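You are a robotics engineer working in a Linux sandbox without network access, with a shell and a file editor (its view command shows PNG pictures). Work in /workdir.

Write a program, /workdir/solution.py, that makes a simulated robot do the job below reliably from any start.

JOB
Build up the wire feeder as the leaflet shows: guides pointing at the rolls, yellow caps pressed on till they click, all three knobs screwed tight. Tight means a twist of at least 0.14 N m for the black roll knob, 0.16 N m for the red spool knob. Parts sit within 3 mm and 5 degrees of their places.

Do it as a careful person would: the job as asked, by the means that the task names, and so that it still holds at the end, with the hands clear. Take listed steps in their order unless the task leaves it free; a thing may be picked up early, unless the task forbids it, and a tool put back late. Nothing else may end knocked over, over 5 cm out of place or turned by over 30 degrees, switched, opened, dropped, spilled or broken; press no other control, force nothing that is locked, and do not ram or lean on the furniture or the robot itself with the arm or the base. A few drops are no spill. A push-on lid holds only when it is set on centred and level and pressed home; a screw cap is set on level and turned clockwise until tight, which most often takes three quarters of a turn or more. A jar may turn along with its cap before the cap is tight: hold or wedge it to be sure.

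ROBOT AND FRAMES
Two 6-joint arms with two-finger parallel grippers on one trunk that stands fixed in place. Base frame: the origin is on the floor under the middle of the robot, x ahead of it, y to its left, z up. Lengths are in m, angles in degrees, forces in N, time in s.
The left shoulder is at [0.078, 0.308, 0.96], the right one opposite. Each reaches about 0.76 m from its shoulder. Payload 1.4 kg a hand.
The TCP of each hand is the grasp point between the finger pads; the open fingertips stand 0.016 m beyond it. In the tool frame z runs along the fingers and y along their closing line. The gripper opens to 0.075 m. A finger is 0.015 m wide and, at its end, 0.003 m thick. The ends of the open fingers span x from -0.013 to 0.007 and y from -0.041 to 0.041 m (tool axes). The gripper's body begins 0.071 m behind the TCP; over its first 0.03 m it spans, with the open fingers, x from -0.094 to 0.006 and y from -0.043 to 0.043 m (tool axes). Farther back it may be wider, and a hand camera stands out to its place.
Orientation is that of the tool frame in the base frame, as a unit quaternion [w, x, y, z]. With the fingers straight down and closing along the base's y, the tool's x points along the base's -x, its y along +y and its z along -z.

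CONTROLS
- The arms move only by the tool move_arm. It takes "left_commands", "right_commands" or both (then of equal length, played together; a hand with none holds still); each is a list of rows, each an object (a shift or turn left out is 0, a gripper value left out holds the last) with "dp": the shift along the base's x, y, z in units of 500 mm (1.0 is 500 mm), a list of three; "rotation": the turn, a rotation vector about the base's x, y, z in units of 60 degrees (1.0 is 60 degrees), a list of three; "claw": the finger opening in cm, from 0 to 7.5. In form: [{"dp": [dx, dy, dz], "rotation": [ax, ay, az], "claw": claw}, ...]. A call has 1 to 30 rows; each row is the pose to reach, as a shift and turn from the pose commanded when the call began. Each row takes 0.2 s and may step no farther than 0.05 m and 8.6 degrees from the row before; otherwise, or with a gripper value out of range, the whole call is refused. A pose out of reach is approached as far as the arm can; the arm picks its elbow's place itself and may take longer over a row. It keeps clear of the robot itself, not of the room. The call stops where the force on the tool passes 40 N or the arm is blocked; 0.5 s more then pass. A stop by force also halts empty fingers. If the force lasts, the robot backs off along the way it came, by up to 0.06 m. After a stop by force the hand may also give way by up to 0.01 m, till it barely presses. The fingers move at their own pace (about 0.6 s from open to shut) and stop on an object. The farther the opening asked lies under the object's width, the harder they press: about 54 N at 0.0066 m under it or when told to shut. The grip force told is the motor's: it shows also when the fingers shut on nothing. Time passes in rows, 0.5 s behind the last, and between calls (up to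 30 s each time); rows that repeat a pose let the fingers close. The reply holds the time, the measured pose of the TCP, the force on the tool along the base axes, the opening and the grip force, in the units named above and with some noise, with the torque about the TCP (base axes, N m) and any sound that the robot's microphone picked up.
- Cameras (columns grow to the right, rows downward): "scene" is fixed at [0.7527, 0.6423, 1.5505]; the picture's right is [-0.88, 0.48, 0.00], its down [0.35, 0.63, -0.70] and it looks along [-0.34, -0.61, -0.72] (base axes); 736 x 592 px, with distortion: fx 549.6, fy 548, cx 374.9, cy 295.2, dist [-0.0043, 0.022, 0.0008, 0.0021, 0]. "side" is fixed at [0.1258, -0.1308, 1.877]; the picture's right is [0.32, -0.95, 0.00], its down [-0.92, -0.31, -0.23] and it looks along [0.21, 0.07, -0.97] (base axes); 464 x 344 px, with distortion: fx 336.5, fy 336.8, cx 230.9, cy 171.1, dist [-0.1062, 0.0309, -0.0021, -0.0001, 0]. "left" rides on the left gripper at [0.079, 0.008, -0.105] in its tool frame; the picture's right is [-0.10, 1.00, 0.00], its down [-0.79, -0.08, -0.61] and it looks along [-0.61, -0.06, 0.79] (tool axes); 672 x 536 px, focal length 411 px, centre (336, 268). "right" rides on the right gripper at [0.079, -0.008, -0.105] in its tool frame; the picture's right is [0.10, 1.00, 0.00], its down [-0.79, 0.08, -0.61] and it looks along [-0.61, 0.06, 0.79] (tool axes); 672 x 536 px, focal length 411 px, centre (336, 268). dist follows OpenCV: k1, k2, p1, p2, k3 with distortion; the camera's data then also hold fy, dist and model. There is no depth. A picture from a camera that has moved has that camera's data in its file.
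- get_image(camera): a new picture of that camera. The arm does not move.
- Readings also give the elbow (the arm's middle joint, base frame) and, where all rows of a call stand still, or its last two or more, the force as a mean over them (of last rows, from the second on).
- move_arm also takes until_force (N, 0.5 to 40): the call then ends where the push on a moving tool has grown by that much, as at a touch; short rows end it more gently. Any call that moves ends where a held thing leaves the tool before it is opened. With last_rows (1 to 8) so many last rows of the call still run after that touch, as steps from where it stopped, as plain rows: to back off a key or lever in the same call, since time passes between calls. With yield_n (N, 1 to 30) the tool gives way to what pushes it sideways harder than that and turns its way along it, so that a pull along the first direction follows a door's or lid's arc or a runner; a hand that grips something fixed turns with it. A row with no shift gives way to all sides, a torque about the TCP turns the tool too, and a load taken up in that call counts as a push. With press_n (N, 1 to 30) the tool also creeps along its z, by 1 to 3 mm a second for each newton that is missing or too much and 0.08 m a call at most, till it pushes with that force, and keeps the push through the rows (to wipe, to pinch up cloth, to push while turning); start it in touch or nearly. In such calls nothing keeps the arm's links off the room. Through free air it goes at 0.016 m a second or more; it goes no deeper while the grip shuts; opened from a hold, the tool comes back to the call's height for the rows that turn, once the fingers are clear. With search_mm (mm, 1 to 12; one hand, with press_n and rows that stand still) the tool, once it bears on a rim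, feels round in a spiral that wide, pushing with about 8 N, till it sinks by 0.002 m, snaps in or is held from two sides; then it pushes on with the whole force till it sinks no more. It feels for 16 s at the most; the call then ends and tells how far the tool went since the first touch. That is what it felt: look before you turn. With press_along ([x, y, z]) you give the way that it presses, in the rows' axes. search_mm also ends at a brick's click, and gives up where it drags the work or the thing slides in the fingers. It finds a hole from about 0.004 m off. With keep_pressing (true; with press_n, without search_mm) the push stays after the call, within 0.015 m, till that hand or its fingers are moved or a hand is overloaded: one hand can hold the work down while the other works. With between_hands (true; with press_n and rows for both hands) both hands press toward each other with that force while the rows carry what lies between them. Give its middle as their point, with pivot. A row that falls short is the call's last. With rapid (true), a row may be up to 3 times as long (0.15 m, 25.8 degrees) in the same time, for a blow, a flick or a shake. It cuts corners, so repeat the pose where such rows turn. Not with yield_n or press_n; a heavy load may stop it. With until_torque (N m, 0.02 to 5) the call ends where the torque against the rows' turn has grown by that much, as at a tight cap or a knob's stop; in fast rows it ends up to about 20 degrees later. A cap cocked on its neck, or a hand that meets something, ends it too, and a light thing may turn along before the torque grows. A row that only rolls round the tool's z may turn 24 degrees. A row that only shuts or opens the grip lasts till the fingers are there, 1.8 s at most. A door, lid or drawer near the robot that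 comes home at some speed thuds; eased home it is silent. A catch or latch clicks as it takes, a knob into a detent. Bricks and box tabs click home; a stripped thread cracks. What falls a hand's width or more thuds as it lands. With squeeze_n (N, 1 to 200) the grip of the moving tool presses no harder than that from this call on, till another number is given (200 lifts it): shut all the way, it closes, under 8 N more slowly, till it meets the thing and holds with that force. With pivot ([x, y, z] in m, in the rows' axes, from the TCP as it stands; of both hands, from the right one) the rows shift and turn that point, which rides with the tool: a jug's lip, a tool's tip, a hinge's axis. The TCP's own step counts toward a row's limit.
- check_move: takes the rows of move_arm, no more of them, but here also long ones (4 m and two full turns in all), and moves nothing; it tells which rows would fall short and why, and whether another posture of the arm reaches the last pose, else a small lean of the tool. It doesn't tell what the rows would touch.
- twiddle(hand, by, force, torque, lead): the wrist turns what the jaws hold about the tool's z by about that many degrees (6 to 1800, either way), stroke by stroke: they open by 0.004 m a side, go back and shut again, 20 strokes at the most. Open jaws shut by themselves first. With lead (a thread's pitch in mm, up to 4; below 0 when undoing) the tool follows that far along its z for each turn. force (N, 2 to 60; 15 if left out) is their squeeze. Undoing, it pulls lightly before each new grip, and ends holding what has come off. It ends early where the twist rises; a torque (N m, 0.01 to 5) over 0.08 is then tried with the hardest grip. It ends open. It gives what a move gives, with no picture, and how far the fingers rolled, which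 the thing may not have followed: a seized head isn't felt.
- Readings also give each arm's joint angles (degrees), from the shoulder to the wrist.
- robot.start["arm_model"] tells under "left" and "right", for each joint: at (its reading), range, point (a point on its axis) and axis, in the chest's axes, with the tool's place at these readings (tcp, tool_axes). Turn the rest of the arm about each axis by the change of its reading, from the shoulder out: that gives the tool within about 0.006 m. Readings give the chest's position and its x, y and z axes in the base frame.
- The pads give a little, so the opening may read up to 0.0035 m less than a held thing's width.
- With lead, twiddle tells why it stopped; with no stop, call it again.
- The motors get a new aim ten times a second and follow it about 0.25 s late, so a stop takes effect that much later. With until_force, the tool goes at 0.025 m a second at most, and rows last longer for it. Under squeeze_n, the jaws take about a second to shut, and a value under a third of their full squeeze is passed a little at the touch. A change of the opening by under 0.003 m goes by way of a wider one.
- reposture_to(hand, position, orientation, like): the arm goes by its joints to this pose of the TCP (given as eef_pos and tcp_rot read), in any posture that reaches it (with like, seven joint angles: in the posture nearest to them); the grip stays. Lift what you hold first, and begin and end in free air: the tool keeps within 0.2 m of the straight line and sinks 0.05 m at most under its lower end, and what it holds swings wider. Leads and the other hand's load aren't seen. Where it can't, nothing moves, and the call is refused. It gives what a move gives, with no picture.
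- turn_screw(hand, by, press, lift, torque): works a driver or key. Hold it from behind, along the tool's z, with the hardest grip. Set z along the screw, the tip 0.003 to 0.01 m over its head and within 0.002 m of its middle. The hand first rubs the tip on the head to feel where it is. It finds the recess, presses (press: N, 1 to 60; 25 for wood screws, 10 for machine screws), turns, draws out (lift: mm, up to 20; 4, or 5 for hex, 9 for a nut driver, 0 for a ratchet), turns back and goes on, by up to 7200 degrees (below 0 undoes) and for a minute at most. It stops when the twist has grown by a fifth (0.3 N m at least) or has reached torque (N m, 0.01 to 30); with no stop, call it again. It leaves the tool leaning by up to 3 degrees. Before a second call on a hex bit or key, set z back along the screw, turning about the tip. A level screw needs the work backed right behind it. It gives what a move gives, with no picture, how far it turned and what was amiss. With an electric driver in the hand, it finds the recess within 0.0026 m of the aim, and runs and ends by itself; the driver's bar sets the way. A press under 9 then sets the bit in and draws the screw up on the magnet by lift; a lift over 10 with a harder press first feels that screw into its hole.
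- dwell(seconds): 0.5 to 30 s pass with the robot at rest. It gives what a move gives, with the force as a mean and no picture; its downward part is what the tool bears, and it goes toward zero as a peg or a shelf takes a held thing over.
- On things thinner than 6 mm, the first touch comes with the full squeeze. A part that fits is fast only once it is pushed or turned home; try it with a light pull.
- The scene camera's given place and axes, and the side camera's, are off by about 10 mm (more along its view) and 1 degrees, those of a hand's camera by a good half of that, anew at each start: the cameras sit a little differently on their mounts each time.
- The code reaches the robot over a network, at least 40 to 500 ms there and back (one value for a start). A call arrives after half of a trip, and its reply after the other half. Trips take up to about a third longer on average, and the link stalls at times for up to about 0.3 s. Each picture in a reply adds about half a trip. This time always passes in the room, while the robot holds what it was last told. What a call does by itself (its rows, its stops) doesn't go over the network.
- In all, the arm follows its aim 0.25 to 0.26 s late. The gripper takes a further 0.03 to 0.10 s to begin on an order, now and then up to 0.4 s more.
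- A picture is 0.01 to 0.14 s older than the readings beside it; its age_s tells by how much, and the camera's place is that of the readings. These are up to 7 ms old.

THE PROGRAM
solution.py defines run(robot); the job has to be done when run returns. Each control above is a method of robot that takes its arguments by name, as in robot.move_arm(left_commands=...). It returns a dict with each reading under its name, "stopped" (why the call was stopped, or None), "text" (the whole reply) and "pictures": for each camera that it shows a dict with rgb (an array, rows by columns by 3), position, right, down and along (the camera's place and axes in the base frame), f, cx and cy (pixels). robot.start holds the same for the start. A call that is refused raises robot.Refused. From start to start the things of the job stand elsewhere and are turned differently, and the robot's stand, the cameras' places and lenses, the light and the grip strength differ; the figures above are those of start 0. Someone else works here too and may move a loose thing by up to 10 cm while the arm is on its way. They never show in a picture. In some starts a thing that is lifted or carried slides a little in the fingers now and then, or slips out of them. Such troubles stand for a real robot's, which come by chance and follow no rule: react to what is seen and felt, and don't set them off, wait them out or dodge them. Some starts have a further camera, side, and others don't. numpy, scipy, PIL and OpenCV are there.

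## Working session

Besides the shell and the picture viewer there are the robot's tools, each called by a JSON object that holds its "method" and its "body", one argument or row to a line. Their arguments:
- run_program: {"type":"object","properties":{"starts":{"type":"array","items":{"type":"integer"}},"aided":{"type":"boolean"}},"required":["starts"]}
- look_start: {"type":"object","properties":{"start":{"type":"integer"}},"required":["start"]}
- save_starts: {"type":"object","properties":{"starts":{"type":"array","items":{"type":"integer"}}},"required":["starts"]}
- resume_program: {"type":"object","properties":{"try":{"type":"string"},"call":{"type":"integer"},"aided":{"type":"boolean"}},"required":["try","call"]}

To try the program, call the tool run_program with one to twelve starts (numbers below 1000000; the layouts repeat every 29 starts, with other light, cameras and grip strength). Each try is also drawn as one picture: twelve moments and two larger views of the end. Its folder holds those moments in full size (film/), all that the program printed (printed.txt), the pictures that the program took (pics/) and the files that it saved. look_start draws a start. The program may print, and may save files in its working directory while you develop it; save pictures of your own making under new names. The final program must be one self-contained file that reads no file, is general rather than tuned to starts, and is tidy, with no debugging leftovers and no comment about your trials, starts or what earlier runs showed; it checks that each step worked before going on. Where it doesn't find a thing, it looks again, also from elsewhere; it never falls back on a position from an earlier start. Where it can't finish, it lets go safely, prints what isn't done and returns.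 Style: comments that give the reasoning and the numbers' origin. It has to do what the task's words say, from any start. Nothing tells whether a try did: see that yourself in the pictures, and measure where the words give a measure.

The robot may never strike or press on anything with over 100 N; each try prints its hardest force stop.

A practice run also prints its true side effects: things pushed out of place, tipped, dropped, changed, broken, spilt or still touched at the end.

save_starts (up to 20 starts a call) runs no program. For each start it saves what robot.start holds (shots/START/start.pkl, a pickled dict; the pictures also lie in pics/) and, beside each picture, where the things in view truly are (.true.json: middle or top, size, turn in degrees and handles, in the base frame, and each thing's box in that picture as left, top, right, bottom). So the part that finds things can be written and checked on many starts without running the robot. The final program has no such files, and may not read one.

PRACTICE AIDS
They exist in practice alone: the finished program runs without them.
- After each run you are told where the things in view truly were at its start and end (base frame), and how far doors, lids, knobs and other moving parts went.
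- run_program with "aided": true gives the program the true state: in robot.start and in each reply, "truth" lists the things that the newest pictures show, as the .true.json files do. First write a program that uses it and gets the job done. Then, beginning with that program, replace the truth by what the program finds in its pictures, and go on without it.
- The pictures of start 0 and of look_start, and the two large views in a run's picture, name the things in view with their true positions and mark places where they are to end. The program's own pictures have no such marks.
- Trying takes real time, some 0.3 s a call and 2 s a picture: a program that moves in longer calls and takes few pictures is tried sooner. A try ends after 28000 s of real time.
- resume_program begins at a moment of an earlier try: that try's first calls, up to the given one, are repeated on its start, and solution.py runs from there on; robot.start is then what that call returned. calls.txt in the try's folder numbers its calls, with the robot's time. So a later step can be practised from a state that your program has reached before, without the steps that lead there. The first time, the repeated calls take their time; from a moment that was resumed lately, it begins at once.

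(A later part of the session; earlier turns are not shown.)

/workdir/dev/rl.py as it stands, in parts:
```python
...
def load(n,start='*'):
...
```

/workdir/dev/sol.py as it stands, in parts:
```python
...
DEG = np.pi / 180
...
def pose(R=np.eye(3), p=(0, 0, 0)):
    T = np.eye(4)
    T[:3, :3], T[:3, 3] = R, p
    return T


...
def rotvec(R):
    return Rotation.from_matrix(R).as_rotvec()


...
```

```bash
cd /workdir/runs; for s in 10 0 9 11; do cut -c1-260 018_start$s/out.txt; done
```

```text
0 0 0.78 x 199.61 minx [96.1 297.0 892.4] [0.0 3.1 64.4 -67.5 -0.0 0.0] 4 m and 0.0 degrees; no clear posture reaches the last pose from here; it does with the tool turned by [-11.0, 11.0, 0.0] degrees about the base axes)
0 0 0.82 x 225.00 minx [215.0 253.0 887.0] [0.0 -0.6 54.9 -54.2 -0.0 0.0] 04 m and 0.0 degrees; no clear posture reaches the last pose from here; it does with the tool turned by [-15.0, 0.0, 0.0] degrees about the base axes)
0 20 0.78 x 297.27 minx [151.5 297.7 856.6] [0.0 5.5 61.5 -86.9 -0.0 0.0]  m and 0.0 degrees; no clear posture reaches the last pose from here; it does with the tool turned by [-10.0, 11.0, -4.0] degrees about the base axes)
60 0 0.78 x 217.19 minx [146.9 224.0 892.4] [12.0 3.0 64.5 -67.5 -0.0 48.0] 06 m and 0.0 degrees; no clear posture reaches the last pose from here; it does with the tool turned by [-13.0, 7.0, 0.0] degrees about the base axes)
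100 0 0.78 x 240.62 minx [175.6 281.9 850.0] [14.1 2.0 65.5 -67.6 -0.0 85.9] 04 m and 0.0 degrees; no clear posture reaches the last pose from here; it does with the tool turned by [-12.0, 9.0, 0.0] degrees about the base axes)
100 0 0.84 x 217.19 minx [157.5 282.9 894.0] [16.2 -17.6 62.7 -45.2 -0.0 83.8] 03 m and 0.0 degrees; no clear posture reaches the last pose from here; it does with the tool turned by [-12.0, 9.0, 0.0] degrees about the base axes)
100 0 0.90 x 193.75 minx [152.2 313.3 898.6] [19.0 -30.6 55.1 -24.5 -0.0 81.0] 04 m and 0.0 degrees; no clear posture reaches the last pose from here; it does with the tool turned by [-12.0, 9.0, 0.0] degrees about the base axes)
0 0 0.95 x 160.55 minx 0 [0.0 -28.9 42.9 -13.9 -0.0 0.0] 04 m and 0.0 degrees; no clear posture reaches the last pose from here; it does with the tool turned by [-15.0, 0.0, 0.0] degrees about the base axes)
every row is in reach
fitted 0 real 28 cpu 1
0 0 0.78 x 199.61 minx [96.1 297.0 892.4] [0.0 3.1 64.4 -67.5 -0.0 0.0] 5 m and 0.0 degrees; no clear posture reaches the last pose from here; it does with the tool turned by [-11.0, 11.0, 0.0] degrees about the base axes)
0 0 0.82 x 225.00 minx [215.0 253.0 887.0] [0.0 -0.6 54.9 -54.2 -0.0 0.0] 04 m and 0.0 degrees; no clear posture reaches the last pose from here; it does with the tool turned by [-15.0, 0.0, 0.0] degrees about the base axes)
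0 20 0.78 x 297.27 minx [151.5 297.7 856.6] [0.0 5.5 61.5 -86.9 -0.0 0.0]  m and 0.0 degrees; no clear posture reaches the last pose from here; it does with the tool turned by [-10.0, 11.0, -4.0] degrees about the base axes)
60 0 0.78 x 217.19 minx [146.9 224.0 892.4] [12.0 3.0 64.5 -67.5 -0.0 48.0] 05 m and 0.0 degrees; no clear posture reaches the last pose from here; it does with the tool turned by [-13.0, 8.0, 0.0] degrees about the base axes)
100 0 0.78 x 240.62 minx [175.6 281.9 850.0] [14.1 2.0 65.5 -67.6 -0.0 85.9] 04 m and 0.0 degrees; no clear posture reaches the last pose from here; it does with the tool turned by [-12.0, 9.0, 0.0] degrees about the base axes)
100 0 0.84 x 215.23 minx [155.5 282.9 894.0] [16.4 -18.1 63.0 -45.0 -0.0 83.6] 03 m and 0.0 degrees; no clear posture reaches the last pose from here; it does with the tool turned by [-12.0, 9.0, 0.0] degrees about the base axes)
100 0 0.90 x 193.75 minx [152.2 313.3 898.6] [19.0 -30.6 55.1 -24.5 -0.0 81.0] 04 m and 0.0 degrees; no clear posture reaches the last pose from here; it does with the tool turned by [-12.0, 9.0, 0.0] degrees about the base axes)
0 0 0.95 x 160.55 minx 0 [0.0 -28.9 42.9 -13.9 -0.0 0.0] 05 m and 0.0 degrees; no clear posture reaches the last pose from here; it does with the tool turned by [-15.0, 0.0, 0.0] degrees about the base axes)
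every row is in reach
fitted 0 real 29 cpu 1
base [-0.2 -0.2 0.1 -0.2 0.1 0.1]
0 -50 13.47 [-0.5 1.1 -0.3 0.2 0.0 -0.8] [-0.3 -1.9 -0.1 1.3 -0.7 -1.1] [0.4 -0.7 -0.0 -0.2 0.0 -0.2]
0 -58 6.52 [-0.5 2.4 -2.8 2.0 0.7 0.9] [-0.4 -2.4 0.2 0.7 -0.4 -1.1] [0.0 -0.1 0.3 0.1 0.1 0.1]
0 -62 3.98 [-0.5 1.6 -1.1 1.0 -0.0 -0.7] [-0.3 -2.4 0.8 0.2 -0.6 -0.8] [0.2 -0.0 0.2 -0.1 -0.1 -0.1]
0 -65 2.48 [-0.5 1.9 -1.9 1.4 0.7 0.9] [-0.3 -1.8 -0.7 1.3 -0.6 -1.1] [-0.3 -0.0 0.2 -0.1 -0.0 -0.1]
0 -68 1.33 [-0.6 2.0 -2.1 1.5 -0.3 0.1] [-0.3 -1.3 -1.6 1.8 -0.6 -0.8] [-0.1 -0.0 0.5 -0.1 -0.0 -0.0]
0 -71 0.54 [-0.5 4.1 -6.0 3.7 0.6 -0.8] [-0.3 -1.4 -0.0 0.5 -0.6 -1.0] [0.3 -0.4 0.4 -0.2 -0.1 -0.0]
0 -74 0.10 [-0.5 4.2 -5.6 3.8 0.8 -0.7] [-0.3 0.9 -2.6 1.9 -0.5 -0.9] [-0.4 -0.2 -0.0 -0.1 0.1 0.2]
fitted 0 real 173 cpu 1
base [0.6 -0.3 0.5 -0.2 -0.2 -0.1]
1 -50 13.47 [-0.4 1.8 -1.4 1.0 0.7 0.6] [-0.3 1.7 -1.2 0.9 0.7 0.6] [-0.2 -0.1 0.1 0.0 -0.1 0.0]
1 -58 6.52 [-0.3 1.3 -0.6 0.6 -0.1 0.5] [-0.3 1.2 -0.4 0.6 -0.1 0.5] [-0.2 -0.3 0.0 -0.1 -0.1 0.1]
1 -62 3.98 [-0.4 1.0 0.2 0.3 0.6 0.8] [-0.3 0.9 0.4 0.1 0.6 0.8] [-0.7 -0.2 -0.5 -0.0 0.0 -0.0]
1 -65 2.48 [-0.3 1.8 -1.5 1.3 -0.1 -0.0] [-0.3 1.9 -1.7 1.3 -0.1 0.0] [0.2 -0.5 0.9 -0.1 -0.2 0.3]
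1 -68 1.33 [-0.4 1.2 -0.2 0.4 -0.5 -0.7] [-0.3 1.2 -0.1 0.4 -0.5 -0.7] [0.3 -0.3 -0.4 -0.0 -0.1 -0.0]
1 -71 0.54 [-0.4 3.6 -5.2 3.2 -0.6 -0.0] [-0.3 3.5 -5.0 3.1 -0.6 0.0] [-0.2 -0.9 0.2 -0.1 -0.0 -0.1]
1 -74 0.10 [-0.1 5.2 -8.4 4.9 0.7 -0.0] [-0.1 5.1 -8.3 4.9 0.7 0.0] [0.5 -0.1 0.4 -0.1 -0.1 -0.1]
fitted 0 real 156 cpu 1
```

```bash
cd /workdir/dev; cat > t.py <<'E'
from rl import *
L,P=load(17,10);C=None
for i,e in enumerate(L):
    if 'o' not in e or e['kind'] in('get_image','start'): continue
    kw=e['kw'];o=e['o']
    if e['kind']=='reposture_to':
        if kw['hand']!='left':continue
        w,x,y,z=kw['orientation'];C=pose(Rotation.from_quat([x,y,z,w]).as_matrix(),kw['position'])
    elif 'left_commands' in kw:
        r=kw['left_commands'][-1];C=pose(Rotation.from_rotvec(np.array(r['rotation'])*60*DEG).as_matrix()@C[:3,:3],C[:3,3]+np.array(r['dp'])*.5)
    else: continue
    w,x,y,z=o['left_tcp_rot'];M=pose(Rotation.from_quat([x,y,z,w]).as_matrix(),o['left_eef_pos'])
    if 281<=e['n']<=293 or (108<e['n']<281 and len(kw.get('left_commands',[]))==1): print(e['n'],e['kind'][:4],len(kw.get('left_commands',[])),(C[:3,3]*1e3).round(),((C-M)[:3,3]*1e3).round(1),(rotvec(C[:3,:3]@M[:3,:3].T)/DEG).round(1),o['left_joint angles'][1:5] if e['n']>280 else '',o.get('left_mean force') or o['left_wrist_force'])
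E
python t.py
```

```text
109 move 1 [216. 324. 801.] [ 0.2 -0.6  0.2] [ 0.   0.1 -0.2]  [-0.1, 0.7, 0.5]
110 move 1 [216. 325. 801.] [0.  0.4 0. ] [0.  0.  0.2]  [0.2, 0.6, -0.2]
126 move 1 [188. 496. 811.] [ 3.   2.3 30.4] [ 0.7 -0.1  0.5]  [-0.9, -0.7, 0.0]
142 move 1 [454. 303. 853.] [ 3.1  0.4 30.7] [ 0.4 -0.4  0.1]  [-3.4, 0.8, -1.4]
143 move 1 [454. 304. 852.] [ 2.9  1.  29.5] [ 0.5 -0.4  0.2]  [-2.0, -0.1, -0.7]
153 move 1 [480. 147. 808.] [ 2.9  0.9 30.4] [-0.3 -0.3  0.3]  [-2.3, 0.4, -1.3]
165 move 1 [512. 253. 852.] [ 3.2  1.  30.5] [ 0.4 -0.5  0.1]  [-3.4, 0.8, -0.7]
166 move 1 [513. 253. 852.] [ 1.4  0.4 28.5] [ 0.4 -0.1  0.1]  [-4.9, -0.5, -1.3]
176 move 1 [659. 217. 793.] [ 1.5  1.  26.9] [-0.  -0.4  0.1]  [-3.9, 0.6, -0.7]
210 move 1 [433. 286. 833.] [ 3.4  0.8 30.7] [-0.  -0.5  0.3]  [-1.5, -0.3, 0.4]
211 move 1 [433. 287. 833.] [ 3.2  0.5 30.2] [ 0.  -0.5  0.1]  [-1.2, 0.7, -1.4]
221 move 1 [220. 451. 799.] [ 3.2  1.1 30.4] [ 0.5 -0.4  0.2]  [-1.2, 0.3, -0.1]
232 move 1 [421. 323. 842.] [ 3.6  0.9 30.6] [-0.1 -0.7  0.1]  [-1.7, -1.3, -1.9]
233 move 1 [421. 323. 841.] [ 3.5  0.6 30.2] [ 0.  -0.6  0.1]  [-2.5, 0.2, -1.3]
245 move 1 [499. 473. 799.] [ 2.8  0.6 30.2] [ 0.1 -0.4  0.3]  [-5.3, -0.8, -2.1]
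257 move 1 [474. 275. 840.] [ 3.4  0.3 30.5] [-0.1 -0.5  0.1]  [-3.2, 0.0, -1.3]
258 move 1 [474. 276. 840.] [ 3.1  1.1 30.3] [-0.4 -0.4  0.3]  [-1.3, -0.3, -0.9]
267 move 1 [265. 581. 794.] [ 3.2  0.9 30.2] [ 0.5 -0.3  0.3]  [-1.8, -0.8, 0.3]
279 move 1 [422. 323. 843.] [ 3.4  0.7 30.7] [ 0.  -0.5 -0. ]  [-1.7, -1.0, -1.4]
280 move 1 [422. 323. 843.] [ 3.6  0.8 30. ] [-0.  -0.7  0.3]  [-2.5, 0.1, -1.7]
281 move 9 [429. 324. 876.] [ 5.6  0.9 39.2] [ 0.1 -2.1  0.2] [33.4, 0.0, 94.2, 49.6] [-0.62, -0.08, -2.58]
283 move 22 [718. 257. 777.] [-6.7 -8.2  3.1] [-0.2  1.2 -1.5] [81.2, 0.0, 30.1, 24.7] [1.0, 0.7, 1.4]
285 move 1 [728. 268. 805.] [ 2.5 -0.3 32.4] [-0.4 -0.6  0.1] [82.5, 0.0, 27.6, 26.1] [-1.6, -0.9, -0.7]
286 move 1 [729. 269. 802.] [-1.1  0.5 24.9] [-0.4  0.4  0.2] [83.8, 0.0, 24.2, 27.4] [0.8, -0.4, 0.1]
287 move 12 [739. 270. 872.] [-1.6  0.4 17.2] [-0.5  1.   0.1] [80.4, 0.0, 15.8, 35.0] [-2.22, -0.36, 0.9]
288 move 20 [451. 250. 917.] [-290.8  -18.8   46.9] [ 76.9  33.9 -29.5] [79.4, 0.0, 15.2, 35.4] [-1.9, 0.1, 0.6]
289 repo 0 [742. 269. 870.] [-1.8  0.2 -6. ] [0.  0.8 0. ] [79.0, 0.0, 15.0, 35.1] [-1.0, 0.0, 0.8]
290 move 1 [744. 268. 877.] [-1.2 -0.1 -5.3] [0.  0.6 0. ] [78.6, 0.0, 14.8, 34.8] [-0.9, -0.6, 0.8]
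291 move 1 [746. 269. 884.] [ -2.8  -0.2 -12.2] [-0.1  1.5  0. ] [77.8, 0.0, 14.6, 34.4] [-1.8, 0.3, 1.9]
292 move 11 [741. 268. 962.] [11.8  0.7 46.4] [ 0.2 -7.   0.2] [73.6, 0.0, 15.9, 41.2] [-1.07, 0.54, 0.98]
293 move 15 [440. 258. 888.] [15.3  0.2 63.2] [-1.1 -7.4 -5.8] [45.3, 0.0, 82.9, 60.9] [6.08, -1.32, -1.27]
```

```bash
cd /workdir; wc -l src/*.py; cat src/p1_geometry.py src/p3_models.py
```

```text
  146 src/p1_geometry.py
  107 src/p2_shapes.py
  149 src/p3_models.py
  288 src/p4_vision.py
  317 src/p5_arm.py
  226 src/p6_plan.py
  595 src/p7_job.py
 1828 total
import contextlib
import itertools
from collections import namedtuple
from functools import cached_property, lru_cache

import cv2
import numpy as np
from scipy.spatial.transform import Rotation

MM = 0.001
DEG = np.pi / 180
SIDES = ("left", "right")


# ---------------------------------------------------------------- rigid motions

def rx(a):
    c, s = np.cos(a), np.sin(a)
    return np.array([[1, 0, 0], [0, c, -s], [0, s, c]])


def ry(a):
    c, s = np.cos(a), np.sin(a)
    return np.array([[c, 0, s], [0, 1, 0], [-s, 0, c]])


def rz(a):
    c, s = np.cos(a), np.sin(a)
    return np.array([[c, -s, 0], [s, c, 0], [0, 0, 1]])


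def pose(R=np.eye(3), p=(0, 0, 0)):
    T = np.eye(4)
    T[:3, :3], T[:3, 3] = R, p
    return T


def shift(x=0.0, y=0.0, z=0.0):
    return pose(p=(x, y, z))


def spin(a):
    return pose(rz(a))


def inv(T):
    return pose(T[:3, :3].T, -T[:3, :3].T @ T[:3, 3])


def apply(T, points):
    return np.asarray(points) @ T[:3, :3].T + T[:3, 3]


def rotvec(R):
    return Rotation.from_matrix(R).as_rotvec()


def twist(x):
    """Pose from six numbers: a shift and a rotation vector."""
    return pose(cv2.Rodrigues(np.array(x[3:], float))[0], x[:3])


def untwist(T):
    return np.r_[T[:3, 3], rotvec(T[:3, :3])]


def adjoint(T):
    """Carries a small twist from frame T into T's parent frame."""
    R = T[:3, :3]
    return np.block([[R, np.cross(T[:3, 3], R.T).T], [np.zeros((3, 3)), R]])


def norm(v):
    return np.linalg.norm(v, axis=-1)


def unit(v):
    return v / np.maximum(norm(v), 1e-12)[..., None]


def wrap(a, period=2 * np.pi):
    return (a + period / 2) % period - period / 2


def yaw_of(T):
    return np.arctan2(T[1, 0], T[0, 0])


def tilt_of(T):
    return np.arccos(np.clip(T[2, 2], -1, 1))


# ------------------------------------------------------------------- kinematics
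# Lengths and axes are those of robot.start["arm_model"], whose third joint is
# locked. Joints here: swing, shoulder, elbow, wrist pitch, wrist yaw, roll.
# The limits are the model's ranges less 2 degrees.

BASE = {"left": np.array([0.06, 0.3, 0.96]), "right": np.array([0.06, -0.3, 0.96])}
LINKS = np.array([[0.02, 0, 0], [0, 0, 0.264], [0.245, 0, 0.06],
                  [0, 0, -0.074], [0, 0, 0], [-0.044, 0, -0.1663]])
AXES = (2, 1, 1, 1, 0, 2)
LOWER = np.array([-140, -88, -88, -178, -88, -118]) * DEG
UPPER = np.array([140, 118, 85, -2, 88, 118]) * DEG
FINGERS_DOWN = np.diag([-1.0, 1, -1])


def leaning(heading, pitch):
    """The tool's orientation with the fingers swung out from straight down by `pitch` degrees."""
    return rz(heading) @ ry(-pitch * DEG) @ FINGERS_DOWN


def chain(side, q):
    """Tool pose, and a point on and the direction of each joint's axis."""
    R, p, points, axes = np.eye(3), BASE[side], [], []
    for angle, axis, link in zip(q, AXES, LINKS):
        points.append(p)
        axes.append(R[:, axis])
        R = R @ (rx, ry, rz)[axis](angle)
        p = p + R @ link
    return pose(R @ FINGERS_DOWN, p), np.array(points), np.array(axes)


def fk(side, q):
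    return chain(side, q)[0]


def jacobian(side, q):
    T, points, axes = chain(side, q)
    return np.vstack([np.cross(axes, T[:3, 3] - points).T, axes.T])


def ik(side, T):
    """Elbow-up joints nearest to a tool pose, and how much reach is left to spare."""
    R = T[:3, :3] @ FINGERS_DOWN
    wrist = T[:3, 3] - R @ LINKS[5] - BASE[side]
    swing = np.arctan2(wrist[1], wrist[0])
    M = rz(-swing) @ R
    pitch = np.arctan2(M[0, 2], M[2, 2])
    x, _, z = rz(-swing) @ wrist - ry(pitch) @ LINKS[3] - LINKS[0]
    d, a, b = np.hypot(x, z), norm(LINKS[1]), norm(LINKS[2])
    spare, d = a + b - d, np.clip(d, 0.05, a + b - 1e-6)
    shoulder = np.arctan2(x, z) - np.arccos((a * a + d * d - b * b) / (2 * a * d))
    elbow = (np.pi - np.arccos((a * a + b * b - d * d) / (2 * a * b))
             - np.arctan2(LINKS[2, 0], LINKS[2, 2]))
    return np.array([swing, shoulder, elbow, pitch - shoulder - elbow,
                     np.arcsin(-M[1, 2]), np.arctan2(M[1, 0], M[1, 1])]), spare


# ------------------------------------------------------- the feeder and its parts
# Sizes are in mm, measured by fitting these shapes to close-up pictures.
# Plate frame: origin in the middle of its top, x along the wire from the spool
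# to the outlet, y from the pinion towards the pressure arms.
# Part frames: origin at the foot of the part, on the axis on which it is fitted.

DOWN = (0, 0, -1)
PLATE_HEIGHT = 42 * MM
SOCKETS = ((-23, -11.15), (55, -11.15), (133, -11.15))
SHAFT = (55, -44.5)
STUDS = ((19, -26.7), (91, -26.7))
ARM_SEATS = ((19, 22.3), (91, 22.3))
LONG_PINS = tuple((x - 20, y) for x, y in ARM_SEATS)
SPINDLE = (-108, 21.4)


def plate_shape():
    s = Shape(1.5).box(-170, 170, -80, 80, -42, -0.5, edges=False)
    s.box(-193, 193, -12, 12, -42, -35, edges=False)       # the two lugs that bolt it down
    s.loop(rect(-168, 168, -78, 78, 0), spacing=4)
    for x, y in itertools.product((-160, 160), (-70, 70)):
        s.loop(ring(3.3, 0.3, x, y, 16))
    for x, y in SOCKETS:
        s.box(x - 10.1, x + 10.1, y - 10.1, y + 10.1, 0, 7, creases=False)
    s.box(SHAFT[0] - 3.75, SHAFT[0] + 3.75, SHAFT[1] - 3.75, SHAFT[1] + 3.75, 0, 15.4)
    posts = [(19.8, 0, 3, *SPINDLE, 64), (7.9, 3, 46.5, *SPINDLE, 32), (4.7, 46.5, 60.3, *SPINDLE, 24)]
    for stud, (x, y) in zip(STUDS, ARM_SEATS):
        posts += [(3.9, 0, 30, *stud, 24), (3.9, 0, 33.3, x - 20, y, 24), (3.9, 0, 15.4, x + 20, y, 24)]
    for post in posts:
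        s.cylinder(*post, creases=False)
    return s.done()


def leaflet_shape(lean=30.8 * DEG):
    """An A3 sheet that leans back on its stand; origin in the middle of its lower edge."""
    y, z = 302.5 * np.sin(lean), 302.5 * np.cos(lean)
    s = Shape(6).solid(rect(-212, 212, 0, y + 2, 0), rect(-212, 212, y, y + 2, z), edges=False)
    outline = np.array([(-212, 0, 0), (212, 0, 0), (212, y, z), (-212, y, z)])
    return s.loop(outline, normal=(0, -np.cos(lean), np.sin(lean))).done()


def finger_shape(opening):
    """The two fingers in the tool frame, with the outline that the hand's camera sees."""
    outline = np.array([(6.7, 20.6, -43.2), (6.5, 7.6, -11.4), (6.3, 2.7, 16.4),
                        (5.4, 0.05, 16.4), (-6.8, -0.3, 13.9), (-44.3, 1.7, -28.2)])
    s, half = Shape(), opening / MM / 2
    for sign in (-1, 1):
        points = (outline + (0, half, 0)) * (1, sign, 1)
        s.line(points if half > 20 else points[:4], normal=(1, 0, 0))
        sections = [rect(back, 6.5, *sorted((sign * half, sign * (half + thick))), z)
                    for back, thick, z in ((-82, 30, -71), (-30, 7.6, -11.4), (-6, 2.7, 16.4))]
        for low, high in zip(sections, sections[1:]):
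            s.solid(low, high, edges=False)
    return s.done()


def guide_shape(*back):
    return Shape().box(-6.8, 6.8, -6.8, 6.8, 0.1, 31.8).nose(4.3, 1.1, 7, 19, 14).nose(*back, 14).done()


def arm_shape():
    s = Shape().box(-29, 29, -10, 10, 0, 24.4).box(-8, 8, -29.2, -10, 20.5, 24.4)
    s.cylinder(11, 9.1, 18.3, 0, -22).loop(ring(3.85, 24.8, 0, -22))
    return s.loop(ring(4.35, 24.4, -20, 0)).loop(ring(4.35, 24.4, 20, 0)).done()


def spool_shape():
    s = Shape(1.5).cylinder(50, 0, 3, n=96).cylinder(44, 3, 42, n=48).cylinder(50, 42, 45, n=96)
    s.loop(ring(28.85, 45, n=64)).loop(ring(11.2, 45)).loop(ring(8.25, 45))
    for k, y in itertools.product(range(3), (-1.2, 1.2)):
        s.line(np.array([(12, y, 45), (28, y, 45)]) @ rz(k * 120 * DEG).T, spacing=0.7)
    return s.done()


def gear_shape(teeth, hub, height, hole, detailed):
    """Module 1. Teeth would trap a rough guess, so the first fit uses a plain disc."""
    r = teeth / 2
    s = Shape().cylinder(r + 0.3, 0, 7.9, edges=not detailed, creases=False)
    s.cylinder(hub, 8, height).loop(hole + (0, 0, height), spacing=0.5).loop(hole, normal=DOWN, spacing=0.5)
    if detailed:
        s.loop(toothed(teeth, r - 1.15, r + 1, 1.05, 0.45, 8), spacing=2)
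    return s.done()


def star_knob_shape():
    s = Shape().cylinder(17.8, 0, 3).cylinder(16, 3, 19.7, edges=False)
    s.loop(ring(5.3, 19.8), spacing=0.5).loop(ring(5.3, 0), normal=DOWN)
    return s.loop(toothed(8, 14.1, 17.8, 3.7, 2, 19.8)).done()


class Kind:
    """A kind of part.

    colour and shade: its class of pixels, and for grey ones the range of its log brightness
    against the table's. period: the turn in degrees after which it looks the same (1: round).
    holds: (headings of the hand, width, lowest place for the fingertips, x, y).
    """

    def __init__(self, name, shape, colour, period, holds, shade=(-9, 9), detailed=None):
        self.name, self.shape, self.colour, self.period = name, shape, colour, period
        self.holds, self.shade, self.detailed = holds, shade, detailed
        self.height, self.radius = shape.corners[:, 2].max(), norm(shape.corners[:, :2]).max()
        self.middle = np.array([0, 0, self.height / 2])


TABLE, GREY, GREEN, YELLOW, RED, BLUE = range(6)
ANY = range(0, 360, 15)
GUIDE_HOLDS = [((0, 180), 14, 15, 0, 0), ((90, 270), 14, 22, 0, 0)]
PINION_SIZES = 36, 9.9, 20, rect(-4.3, 4.3, -4.3, 4.3, 0)
GEAR_SIZES = 44, 10.8, 19.1, ring(4.3, 0)

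PLATE, LEAFLET = plate_shape(), leaflet_shape()
INLET = Kind("white inlet guide", guide_shape(5.4, 5.4, -7, -14), GREY, 360, GUIDE_HOLDS, (0, 9))
MIDDLE = Kind("green middle guide", guide_shape(4.3, 1.1, -7, -19), GREEN, 180, GUIDE_HOLDS)
OUTLET = Kind("brass outlet guide", guide_shape(5.4, 5.4, -7, -14), YELLOW, 360, GUIDE_HOLDS)
PINION = Kind("brass pinion", gear_shape(*PINION_SIZES, False), YELLOW, 90, [(ANY, 20, 10, 0, 0)],
              detailed=gear_shape(*PINION_SIZES, True))
GEAR = Kind("grey drive gear", gear_shape(*GEAR_SIZES, False), GREY, 1, [(ANY, 22, 10, 0, 0)], (-0.8, 0.2),
            detailed=gear_shape(*GEAR_SIZES, True))
ROLL = Kind("steel feed roll", Shape().cylinder(15, 0, 12).loop(ring(11.3, 12)).done(), GREY, 1,
            [(ANY, 30, 2.5, 0, 0)], (-0.5, 9))
KNOB = Kind("black roll knob", Shape().cylinder(12.7, 0, 21.5).loop(ring(4.3, 0), normal=DOWN).done(), GREY, 1,
            [(ANY, 26, 7, 0, 0)], (-9, -0.6))
LEVER = Kind("red pressure arm", arm_shape(), RED, 360,
             [((90, 270), 58, 11, 0, 0), ((0, 180), 20, 13, -20, 0), ((0, 180), 20, 13, 20, 0)])
CAP = Kind("yellow pivot cap", Shape().cylinder(7.9, 0, 13.8).solid(ring(7.9, 13.8), ring(6.1, 16.5), foot=False)
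           .loop(ring(4.3, 0), normal=DOWN).done(), YELLOW, 1, [(ANY, 16, 3.5, 0, 0)])
# The spool is wider than the jaws: one finger takes its rim, the other the tube in its middle.
SPOOL = Kind("blue wire spool", spool_shape(), BLUE, 120,
             [((a + 90, a + 270), 61.2, 35, *(rz(a * DEG) @ (19.4, 0, 0))[:2]) for a in (0, 120, 240)])
STAR_KNOB = Kind("red spool knob", star_knob_shape(), RED, 45, [(ANY, 35, 7, 0, 0)])
KNOBS = KNOB, STAR_KNOB
HOLLOWS = {SPOOL: (-15,), STAR_KNOB: (4,), GEAR: (3,), ROLL: (0,)}      # where a fingertip dips in, beyond the axis
KINDS = INLET, MIDDLE, OUTLET, PINION, GEAR, ROLL, KNOB, LEVER, CAP, SPOOL, STAR_KNOB

# The leaflet's steps in their order. turn: the part's heading on the plate, which may differ by
# any multiple of `any_turn`. Heights: the part's foot when home, the mouth at which it must be
# lined up, and the top of whatever it has to pass on the way there.
Seat = namedtuple("Seat", "kind xy turn any_turn foot mouth top")
SEATS = [Seat(INLET, SOCKETS[0], 0, 360, 0, 7, 7), Seat(MIDDLE, SOCKETS[1], 0, 180, 0, 7, 7),
         Seat(OUTLET, SOCKETS[2], 180, 360, 0, 7, 7), Seat(PINION, SHAFT, 0, 90, 0, 16, 16),
         *(Seat(GEAR, xy, 0, 15, 0, 31, 31) for xy in STUDS),
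         *(Seat(ROLL, xy, 0, 15, 8, 19.5, 31) for xy in STUDS),
         *(Seat(KNOB, xy, 0, 15, 20, 31, 31) for xy in STUDS),
         *(Seat(LEVER, xy, 0, 360, 0, 34, 34) for xy in ARM_SEATS),
         *(Seat(CAP, xy, 0, 15, 25.5, 34, 34) for xy in LONG_PINS),
         Seat(SPOOL, SPINDLE, 0, 15, 3, 47, 60.3), Seat(STAR_KNOB, SPINDLE, 0, 15, 48, 60.3, 60.3)]
```

```bash
cd /workdir; cat src/p5_arm.py
```

```text
# ------------------------------------------------------------------ calibration

class Calibration:
    """The plate's pose and each arm's errors, fitted to all views of the plate.

    The readings come from the motors. The true arm differs by a small fixed twist
    before each joint and at the tool (above all about the wrist's axes), and by
    backlash, which trails the way each motor is pulling.
    """

    UNMODELLED = spread(0.4, 0.4, 0.08, 0.08)

    def __init__(self):
        twists = np.tile(spread(1, 1, 0.15, 0.15), (7, 1))
        twists[0] = spread(15, 5, 0.5, 0.5)
        twists[range(6), np.add(AXES, 3)] = np.array([1, 1, 1, 3, 3, 3]) * DEG
        self.expected = np.r_[np.zeros(4), np.tile(np.r_[np.zeros(42), np.full(6, -0.1 * DEG)], 2)]
        self.spread = np.r_[np.ones(4), np.tile(np.r_[twists.ravel(), np.full(6, 0.06 * DEG)], 2)]
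        self.x, self.views = self.expected.copy(), []
        self.of = {"left": slice(4, 52), "right": slice(52, 100)}
        self.unpack()

    def unpack(self):
        self.plate = pose(rz(self.x[3]), self.x[:3])
        self.twists = {side: [twist(x) for x in self.x[i][:42].reshape(7, 6)] for side, i in self.of.items()}
        self.backlash = {side: self.x[i][42:] for side, i in self.of.items()}

    def frames(self, side, q):
        """The true frame before each joint, and last the tool's."""
        T, frames = shift(*BASE[side]), []
        for angle, axis, link, error in zip(q, AXES, LINKS, self.twists[side]):
            frames.append(T @ error)
            R = (rx, ry, rz)[axis](angle)
            T = frames[-1] @ pose(R, R @ link)
        return frames + [T @ pose(FINGERS_DOWN) @ self.twists[side][6]]

    def add(self, side, q, pull, plate_in_tool, information):
        A = adjoint(plate_in_tool)
        covariance = A @ np.linalg.inv(information + np.eye(6)) @ A.T + np.diag(self.UNMODELLED ** 2)
        self.views.append((side, q, pull, plate_in_tool, np.linalg.inv(covariance)))
        for sweep in range(4):
            H = np.diag(self.spread ** -2)
            g = H @ (np.r_[self.x[:4], self.expected[4:]] - self.x)
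            for side in SIDES:
                # The task puts the fingertips within some millimetres of where they are read.
                frames = self.frames(side, np.zeros(6))
                J = np.zeros((3, len(self.x)))
                J[:, self.of[side]][:, :42] = np.hstack([adjoint(inv(frames[-1]) @ frame)[:3] for frame in frames])
                H += J.T @ J / (3 * MM) ** 2
                g += J.T @ (inv(frames[-1]) @ fk(side, np.zeros(6)))[:3, 3] / (3 * MM) ** 2
            for side, q, pull, seen, weight in self.views:
                frames = self.frames(side, q + self.backlash[side] * pull)
                miss = untwist(inv(frames[-1]) @ self.plate @ inv(seen))
                by_twist = np.hstack([adjoint(inv(frames[-1]) @ frame) for frame in frames])
                J = np.zeros((6, len(self.x)))
                J[:, :4] = -adjoint(seen @ pose(rz(-self.x[3])))[:, [0, 1, 2, 5]]
                J[:, self.of[side]] = np.c_[by_twist, by_twist[:, 6 * np.arange(6) + AXES + 3] * pull]
                if sweep > 1:       # views that disagree with the rest count less
                    weight = weight / (1 + miss @ weight @ miss / 30)
                H += J.T @ weight @ J
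                g += J.T @ weight @ miss
            self.x += np.linalg.solve(H, g)
            self.unpack()


# -------------------------------------------------------------------------- arm

OPEN = 75 * MM
SHOULDER = np.eye(6)[1]
STIFFNESS = np.array([80, 80, 80, 10, 10, 10])      # N m per radian of lead, from the force readings


class Setback(Exception):
    """A step went wrong; the job takes stock and tries again."""


def camera_mount(side):
    """The pose of a hand's camera in the tool frame, as the task gives it but to more digits."""
    y = 1 if side == "left" else -1
    axes = np.array([(-0.0974 * y, 0.9952, 0), (-0.7871, -0.077 * y, -0.612), (-0.609, -0.0596 * y, 0.7909)]).T
    return pose(Rotation.from_matrix(axes).as_matrix(), (0.0792, 0.0077 * y, -0.10455 + 0.00085 * y))


def eased(steps, slowing=(0.6, 0.3, 0.1)):
    """Shares of a way, slowing at the end: an abrupt stop would overshoot."""
    shares = np.cumsum([1] * int(steps + 1 - sum(slowing)) + list(slowing))
    return shares / shares[-1]


def friction(q, way):
    """How far each command must lead to keep its joint moving that way.

    Measured as the lag at the end of slow moves. The shoulder's grows with the
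    arm's reach, and lifting takes more than lowering.
    """
    reach = norm((chain("left", q)[1][4] - BASE["left"])[:2])
    return np.where(way > 0, [0.4, 0.55 + 2 * reach, 0.85, 0.85, 0.72, 0.9],
                    [-0.4, -0.3 - 3.8 * reach, -1.2, -0.85, -0.72, -0.9]) * DEG


class Arm:
    """One arm, steered joint by joint so that friction can be allowed for.

    q is what the motors read and command what they were last told.
    load is the kind of part in the hand and held its pose in the tool frame.
    """

    def __init__(self, robot, side, calibration):
        self.robot, self.side, self.calibration = robot, side, calibration
        self.sounds = []
        self.read(robot.start)
        self.command, self.claw = self.q, self.opening
        self.load = self.held = self.width = None
        self.mount, self.outwards = camera_mount(side), np.sign(BASE[side][1])
        self.correction = np.eye(4)     # what a close view of the plate adds to the calibration
        self.parked = np.array([55 * self.outwards, -15, 10, -5, 0, 0]) * DEG

    def read(self, reply):
        w, x, y, z = reply[self.side + "_tcp_rot"]
        T = pose(Rotation.from_quat([x, y, z, w]).as_matrix(), reply[self.side + "_eef_pos"])
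        q = np.delete(reply[self.side + "_joint angles"], 2) - (0, 0, 90, 90, 90, 0)
        q = q * DEG * ((-1, 1, 1, 1, 1, 1) if self.side == "left" else (1, 1, 1, 1, -1, -1))
        # The angles are rounded to 0.1 degree, the position to 0.1 mm: use both.
        model, weight = fk(self.side, q), 1 / np.r_[[1e-4] * 3, [1.5e-3] * 3, [5e-4] * 6]
        miss = np.r_[T[:3, 3] - model[:3, 3], rotvec(T[:3, :3] @ model[:3, :3].T), np.zeros(6)]
        rows = np.vstack([jacobian(self.side, q), np.eye(6)]) * weight[:, None]
        self.q = q + np.linalg.lstsq(rows, miss * weight, rcond=None)[0]
        self.opening, self.reply = reply[self.side + "_gripper_width"], reply
        self.torque = reply[self.side + "_torque"][2]       # about the vertical, against a clockwise turn
        self.sounds.append(str(reply.get("heard", "")))

    @property
    def pull(self):
        return np.tanh((self.command - self.q) / (0.3 * DEG))

    @property
    def joints(self):
        """The readings less the backlash."""
        return self.q + self.calibration.backlash[self.side] * self.pull

    def tool_at(self, q):
        return self.correction @ self.calibration.frames(self.side, q)[-1]

    @property
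    def tool(self):
        """Where the tool truly is."""
        return self.tool_at(self.joints)

    @property
    def part(self):
        return self.tool @ self.held

    def bearing(self, point):
        return np.arctan2(*(point - BASE[self.side])[1::-1])

    def nearest(self, T):
        """The joints that bring the tool truly nearest to T, and the reach to spare."""
        q, spare = ik(self.side, T)
        for _ in range(3 if spare > -0.03 else 0):
            q, spare = ik(self.side, T @ inv(self.tool_at(q)) @ fk(self.side, q))
        return q, spare

    def solve(self, T, slack=2 * MM, margin=0.0):
        """The joints at which the tool truly is at T; None if out of reach."""
        q, spare = self.nearest(T)
        return q if spare > slack and (q > LOWER + margin).all() and (q < UPPER - margin).all() else None

    def towards(self, T):
        """The joints for T, or for a pose as near to it as the arm gets without a straight elbow."""
        q, spare = self.nearest(T)
        if spare < 2 * MM:
            q, _ = self.nearest(shift(*rz(q[0]) @ (spare - 2 * MM, 0, 0)) @ T)
        return np.clip(q, LOWER, UPPER)

    def send(self, commands, claw=None, **options):
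        """Plays joint commands as rows, split where a step would be too long. False if stopped."""
        self.claw = self.claw if claw is None else float(np.clip(claw, 0, OPEN))
        steps, todo = [self.command], list(np.clip(commands, LOWER - DEG, UPPER + DEG))
        while todo:
            step = untwist(inv(fk(self.side, steps[-1])) @ fk(self.side, todo[0]))
            if norm(step[:3]) > 0.049 or norm(step[3:]) > 8.4 * DEG:
                todo.insert(0, (steps[-1] + todo[0]) / 2)
            else:
                steps.append(todo.pop(0))
        for batch in np.array_split(steps[1:], (len(steps) + 28) // 30):
            start = fk(self.side, self.command)
            rows = [dict(dp=((T[:3, 3] - start[:3, 3]) / 0.5).tolist(), claw=self.claw * 100,
                         rotation=(rotvec(T[:3, :3] @ start[:3, :3].T) / (60 * DEG)).tolist())
                    for T in (fk(self.side, q) for q in batch)]
            self.read(self.robot.move_arm(**{self.side + "_commands": rows}, **options))
            self.command = batch[-1]
            if self.reply["stopped"] or "out of reach" in self.reply["text"]:
                self.rest()
                return False
        return True

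    def rest(self):
        """Sets the command to the present pose outright; rows only ever shift it."""
        T = fk(self.side, self.q)
        x, y, z, w = Rotation.from_matrix(T[:3, :3]).as_quat()
        self.command = self.q
        with contextlib.suppress(self.robot.Refused):
            self.read(self.robot.reposture_to(hand=self.side, position=T[:3, 3].tolist(), orientation=[w, x, y, z]))

    def pushing(self, q, force):
        """The leads with which the tool pushes straight down with that force."""
        return -jacobian(self.side, q)[2] * force / STIFFNESS

    def follow(self, path, claw=None, dwell=0, force=0, **options):
        """Moves the joints along a path, each command leading by the joint's friction."""
        last, commands = self.joints, []
        lead = np.clip(self.command - last, 0.6 * friction(last, -1), 0.6 * friction(last, 1))
        for q in path:
            lead = np.where(np.abs(q - last) > 0.02 * DEG, friction(q, q - last), lead)
            commands += [at + lead + self.pushing(q, force) for at in ([q] if commands else [last, q])]
            last = q
        return self.send(commands + commands[-1:] * dwell, claw, **options)

    def go(self, T, step=5 * MM, dwell=1, **options):
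        """Moves the tool along a straight line, by `step` a row."""
        start = self.tool
        way = untwist(inv(start) @ T)
        shares = eased(max(norm(way[:3]), 0.1 * norm(way[3:])) / step)
        return self.follow([self.towards(start @ twist(way * s)) for s in shares], dwell=dwell, **options)

    def grip(self, claw, **options):
        self.send([self.joints], claw, **options)

    def steps_to(self, frame, T):
        """The small joint steps that bring a frame on the tool to the place and heading of T.

        The base and elbow joints are left out: they stick and jump by millimetres.
        """
        now, J = self.tool @ frame, jacobian(self.side, self.joints)
        J[:3] += np.cross(J[3:].T, now[:3, 3] - self.tool[:3, 3]).T
        turn, steps = rotvec(T[:3, :3] @ now[:3, :3].T)[2], np.zeros(6)
        n = 4 if abs(turn) > 0.8 * DEG else 3
        rows, joints = [0, 1, 2, 5][:n], [1, 3, 4, 5][:n]
        steps[joints] = np.linalg.solve(J[np.ix_(rows, joints)], np.r_[T[:3, 3] - now[:3, 3], turn][:n])
        return np.clip(steps, -4 * DEG, 4 * DEG)

    @staticmethod
    def pulse(steps):
        """The lead that, held for one row, moves each wrist joint by its step (from the measured response)."""
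        size = np.abs(steps[3:])
        lead = np.minimum(np.array([0.9, 1.3, 1.3]) * DEG + size / (0.42, 0.5, 0.45), 6 * DEG)
        return np.r_[0, 0, 0, np.sign(steps[3:]) * lead * (size > 0.04 * DEG)]

    def nudge(self, T):
        """Trims the tool's place by a few millimetres."""
        q, steps = self.joints, self.steps_to(np.eye(4), T)
        lead = friction(q, steps) * SHOULDER * (abs(steps[1]) > 0.2 * DEG)
        self.send([q + lead, q + lead + self.pulse(steps)] + [q + steps + lead] * 3)

    def peck(self, T):
        """Lifts the held part a little, trims it over T and lets it down with 2 to 4 N.

        Only the shoulder lifts and lowers, so the trimmed wrist stays as it is.
        Over a hole the part goes on for about 6 mm below T.
        """
        q, steps = self.joints, self.steps_to(self.held, T)
        up, down = (friction(q, -1) - 1.3 * DEG) * SHOULDER, friction(q, 1) * SHOULDER
        lifted = q + steps * SHOULDER + up
        self.send([lifted, lifted, lifted + self.pulse(steps), q + steps + up]
                  + [q + steps + down + more * DEG * SHOULDER for more in (-0.8, 0.2, 0.6, 0.9, 0.9)])

    def press(self, force, shake=0.0, turn=0.0):
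        """Pushes down with about that force while the wrist circles and rolls with these leads."""
        q = self.joints
        push = self.pushing(q, force)
        aim = q + push + friction(q, push) * (0, 1, 1, 0, 0, 0)
        phases = np.arange(12 if shake or turn else 0) * np.pi / 3
        wiggle = [np.array([0, 0, 0, shake * np.sin(a), shake * np.cos(a), turn * np.sin(a / 2)]) for a in phases]
        return self.send([aim] + [aim + lead for lead in wiggle] + [aim])

    def look(self):
        """A picture from this hand's camera, with the camera's true pose."""
        pic = Picture(self.robot.get_image(camera=self.side)["pictures"][self.side])
        pic.T = self.tool @ self.mount
        pic.in_front = [(finger_shape(self.opening), inv(self.mount))]
        return pic

    def find_mount(self, pic):
        """Learns how the camera sits on the hand, from the outline of the open fingers."""
        fingers = finger_shape(self.opening)
        fits = [Fit(pic, fingers, shift(x * MM, y * MM, z * MM) @ inv(self.mount), spread(6, 6, 0.15, 0.15), (10, 6, 4, 2))
                for x, y, z in [(0, 0, 0), *itertools.product((-5, 0, 5), (-5, 5), (-8, 8))]]
        best = max(fits, key=lambda fit: fit.score)
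        fit = Fit(pic, fingers, best.view, spread(4, 4, 0.5, 0.5), (2, 1.5, 1, 0.7))
        trace("fingers", self.side, fit.score)
        if fit.score > 0.6:
            self.mount = inv(fit.view)

    def sight_plate(self, pic):
        """Adds a view of the plate to the calibration; False if it is not seen."""
        guess = inv(pic.T) @ self.calibration.plate
        fit = Fit(pic, PLATE, guess, spread(5, 5, 1, 1), (6, 3, 1.5, 0.8))
        if fit.score < 0.7:
            fit = find_plate(pic, self.calibration.plate[2, 3])
        if fit is None or fit.score < 0.6:
            return False
        fit = Fit(pic, PLATE, fit.view, spread(5, 5, 2, 2), (2, 1.2, 0.8, 0.7))
        self.calibration.add(self.side, self.q, self.pull, self.mount @ fit.view, fit.information)
        pic.T = self.calibration.plate @ inv(fit.view)
        return True

    def viewpoints(self, target, distances):
        """Postures, with their tool poses, from which the camera sees the target at these distances."""
        for turn, pitch, lean, distance in itertools.product((0, -35, 35, -70, 70), (-25, -5, 15, 30), (0, -20, 20), distances):
            R = rz(self.bearing(target) + turn * DEG) @ ry(-pitch * DEG) @ rx(lean * DEG) @ FINGERS_DOWN
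            # The fingers fill the lower half of the picture, so aim with the upper one.
            T = pose(R, target - R @ apply(self.mount, distance * unit(np.array([0, -0.2, 1]))))
            q = self.solve(T, 10 * MM, 10 * DEG)
            if q is not None:
                yield q, T
```

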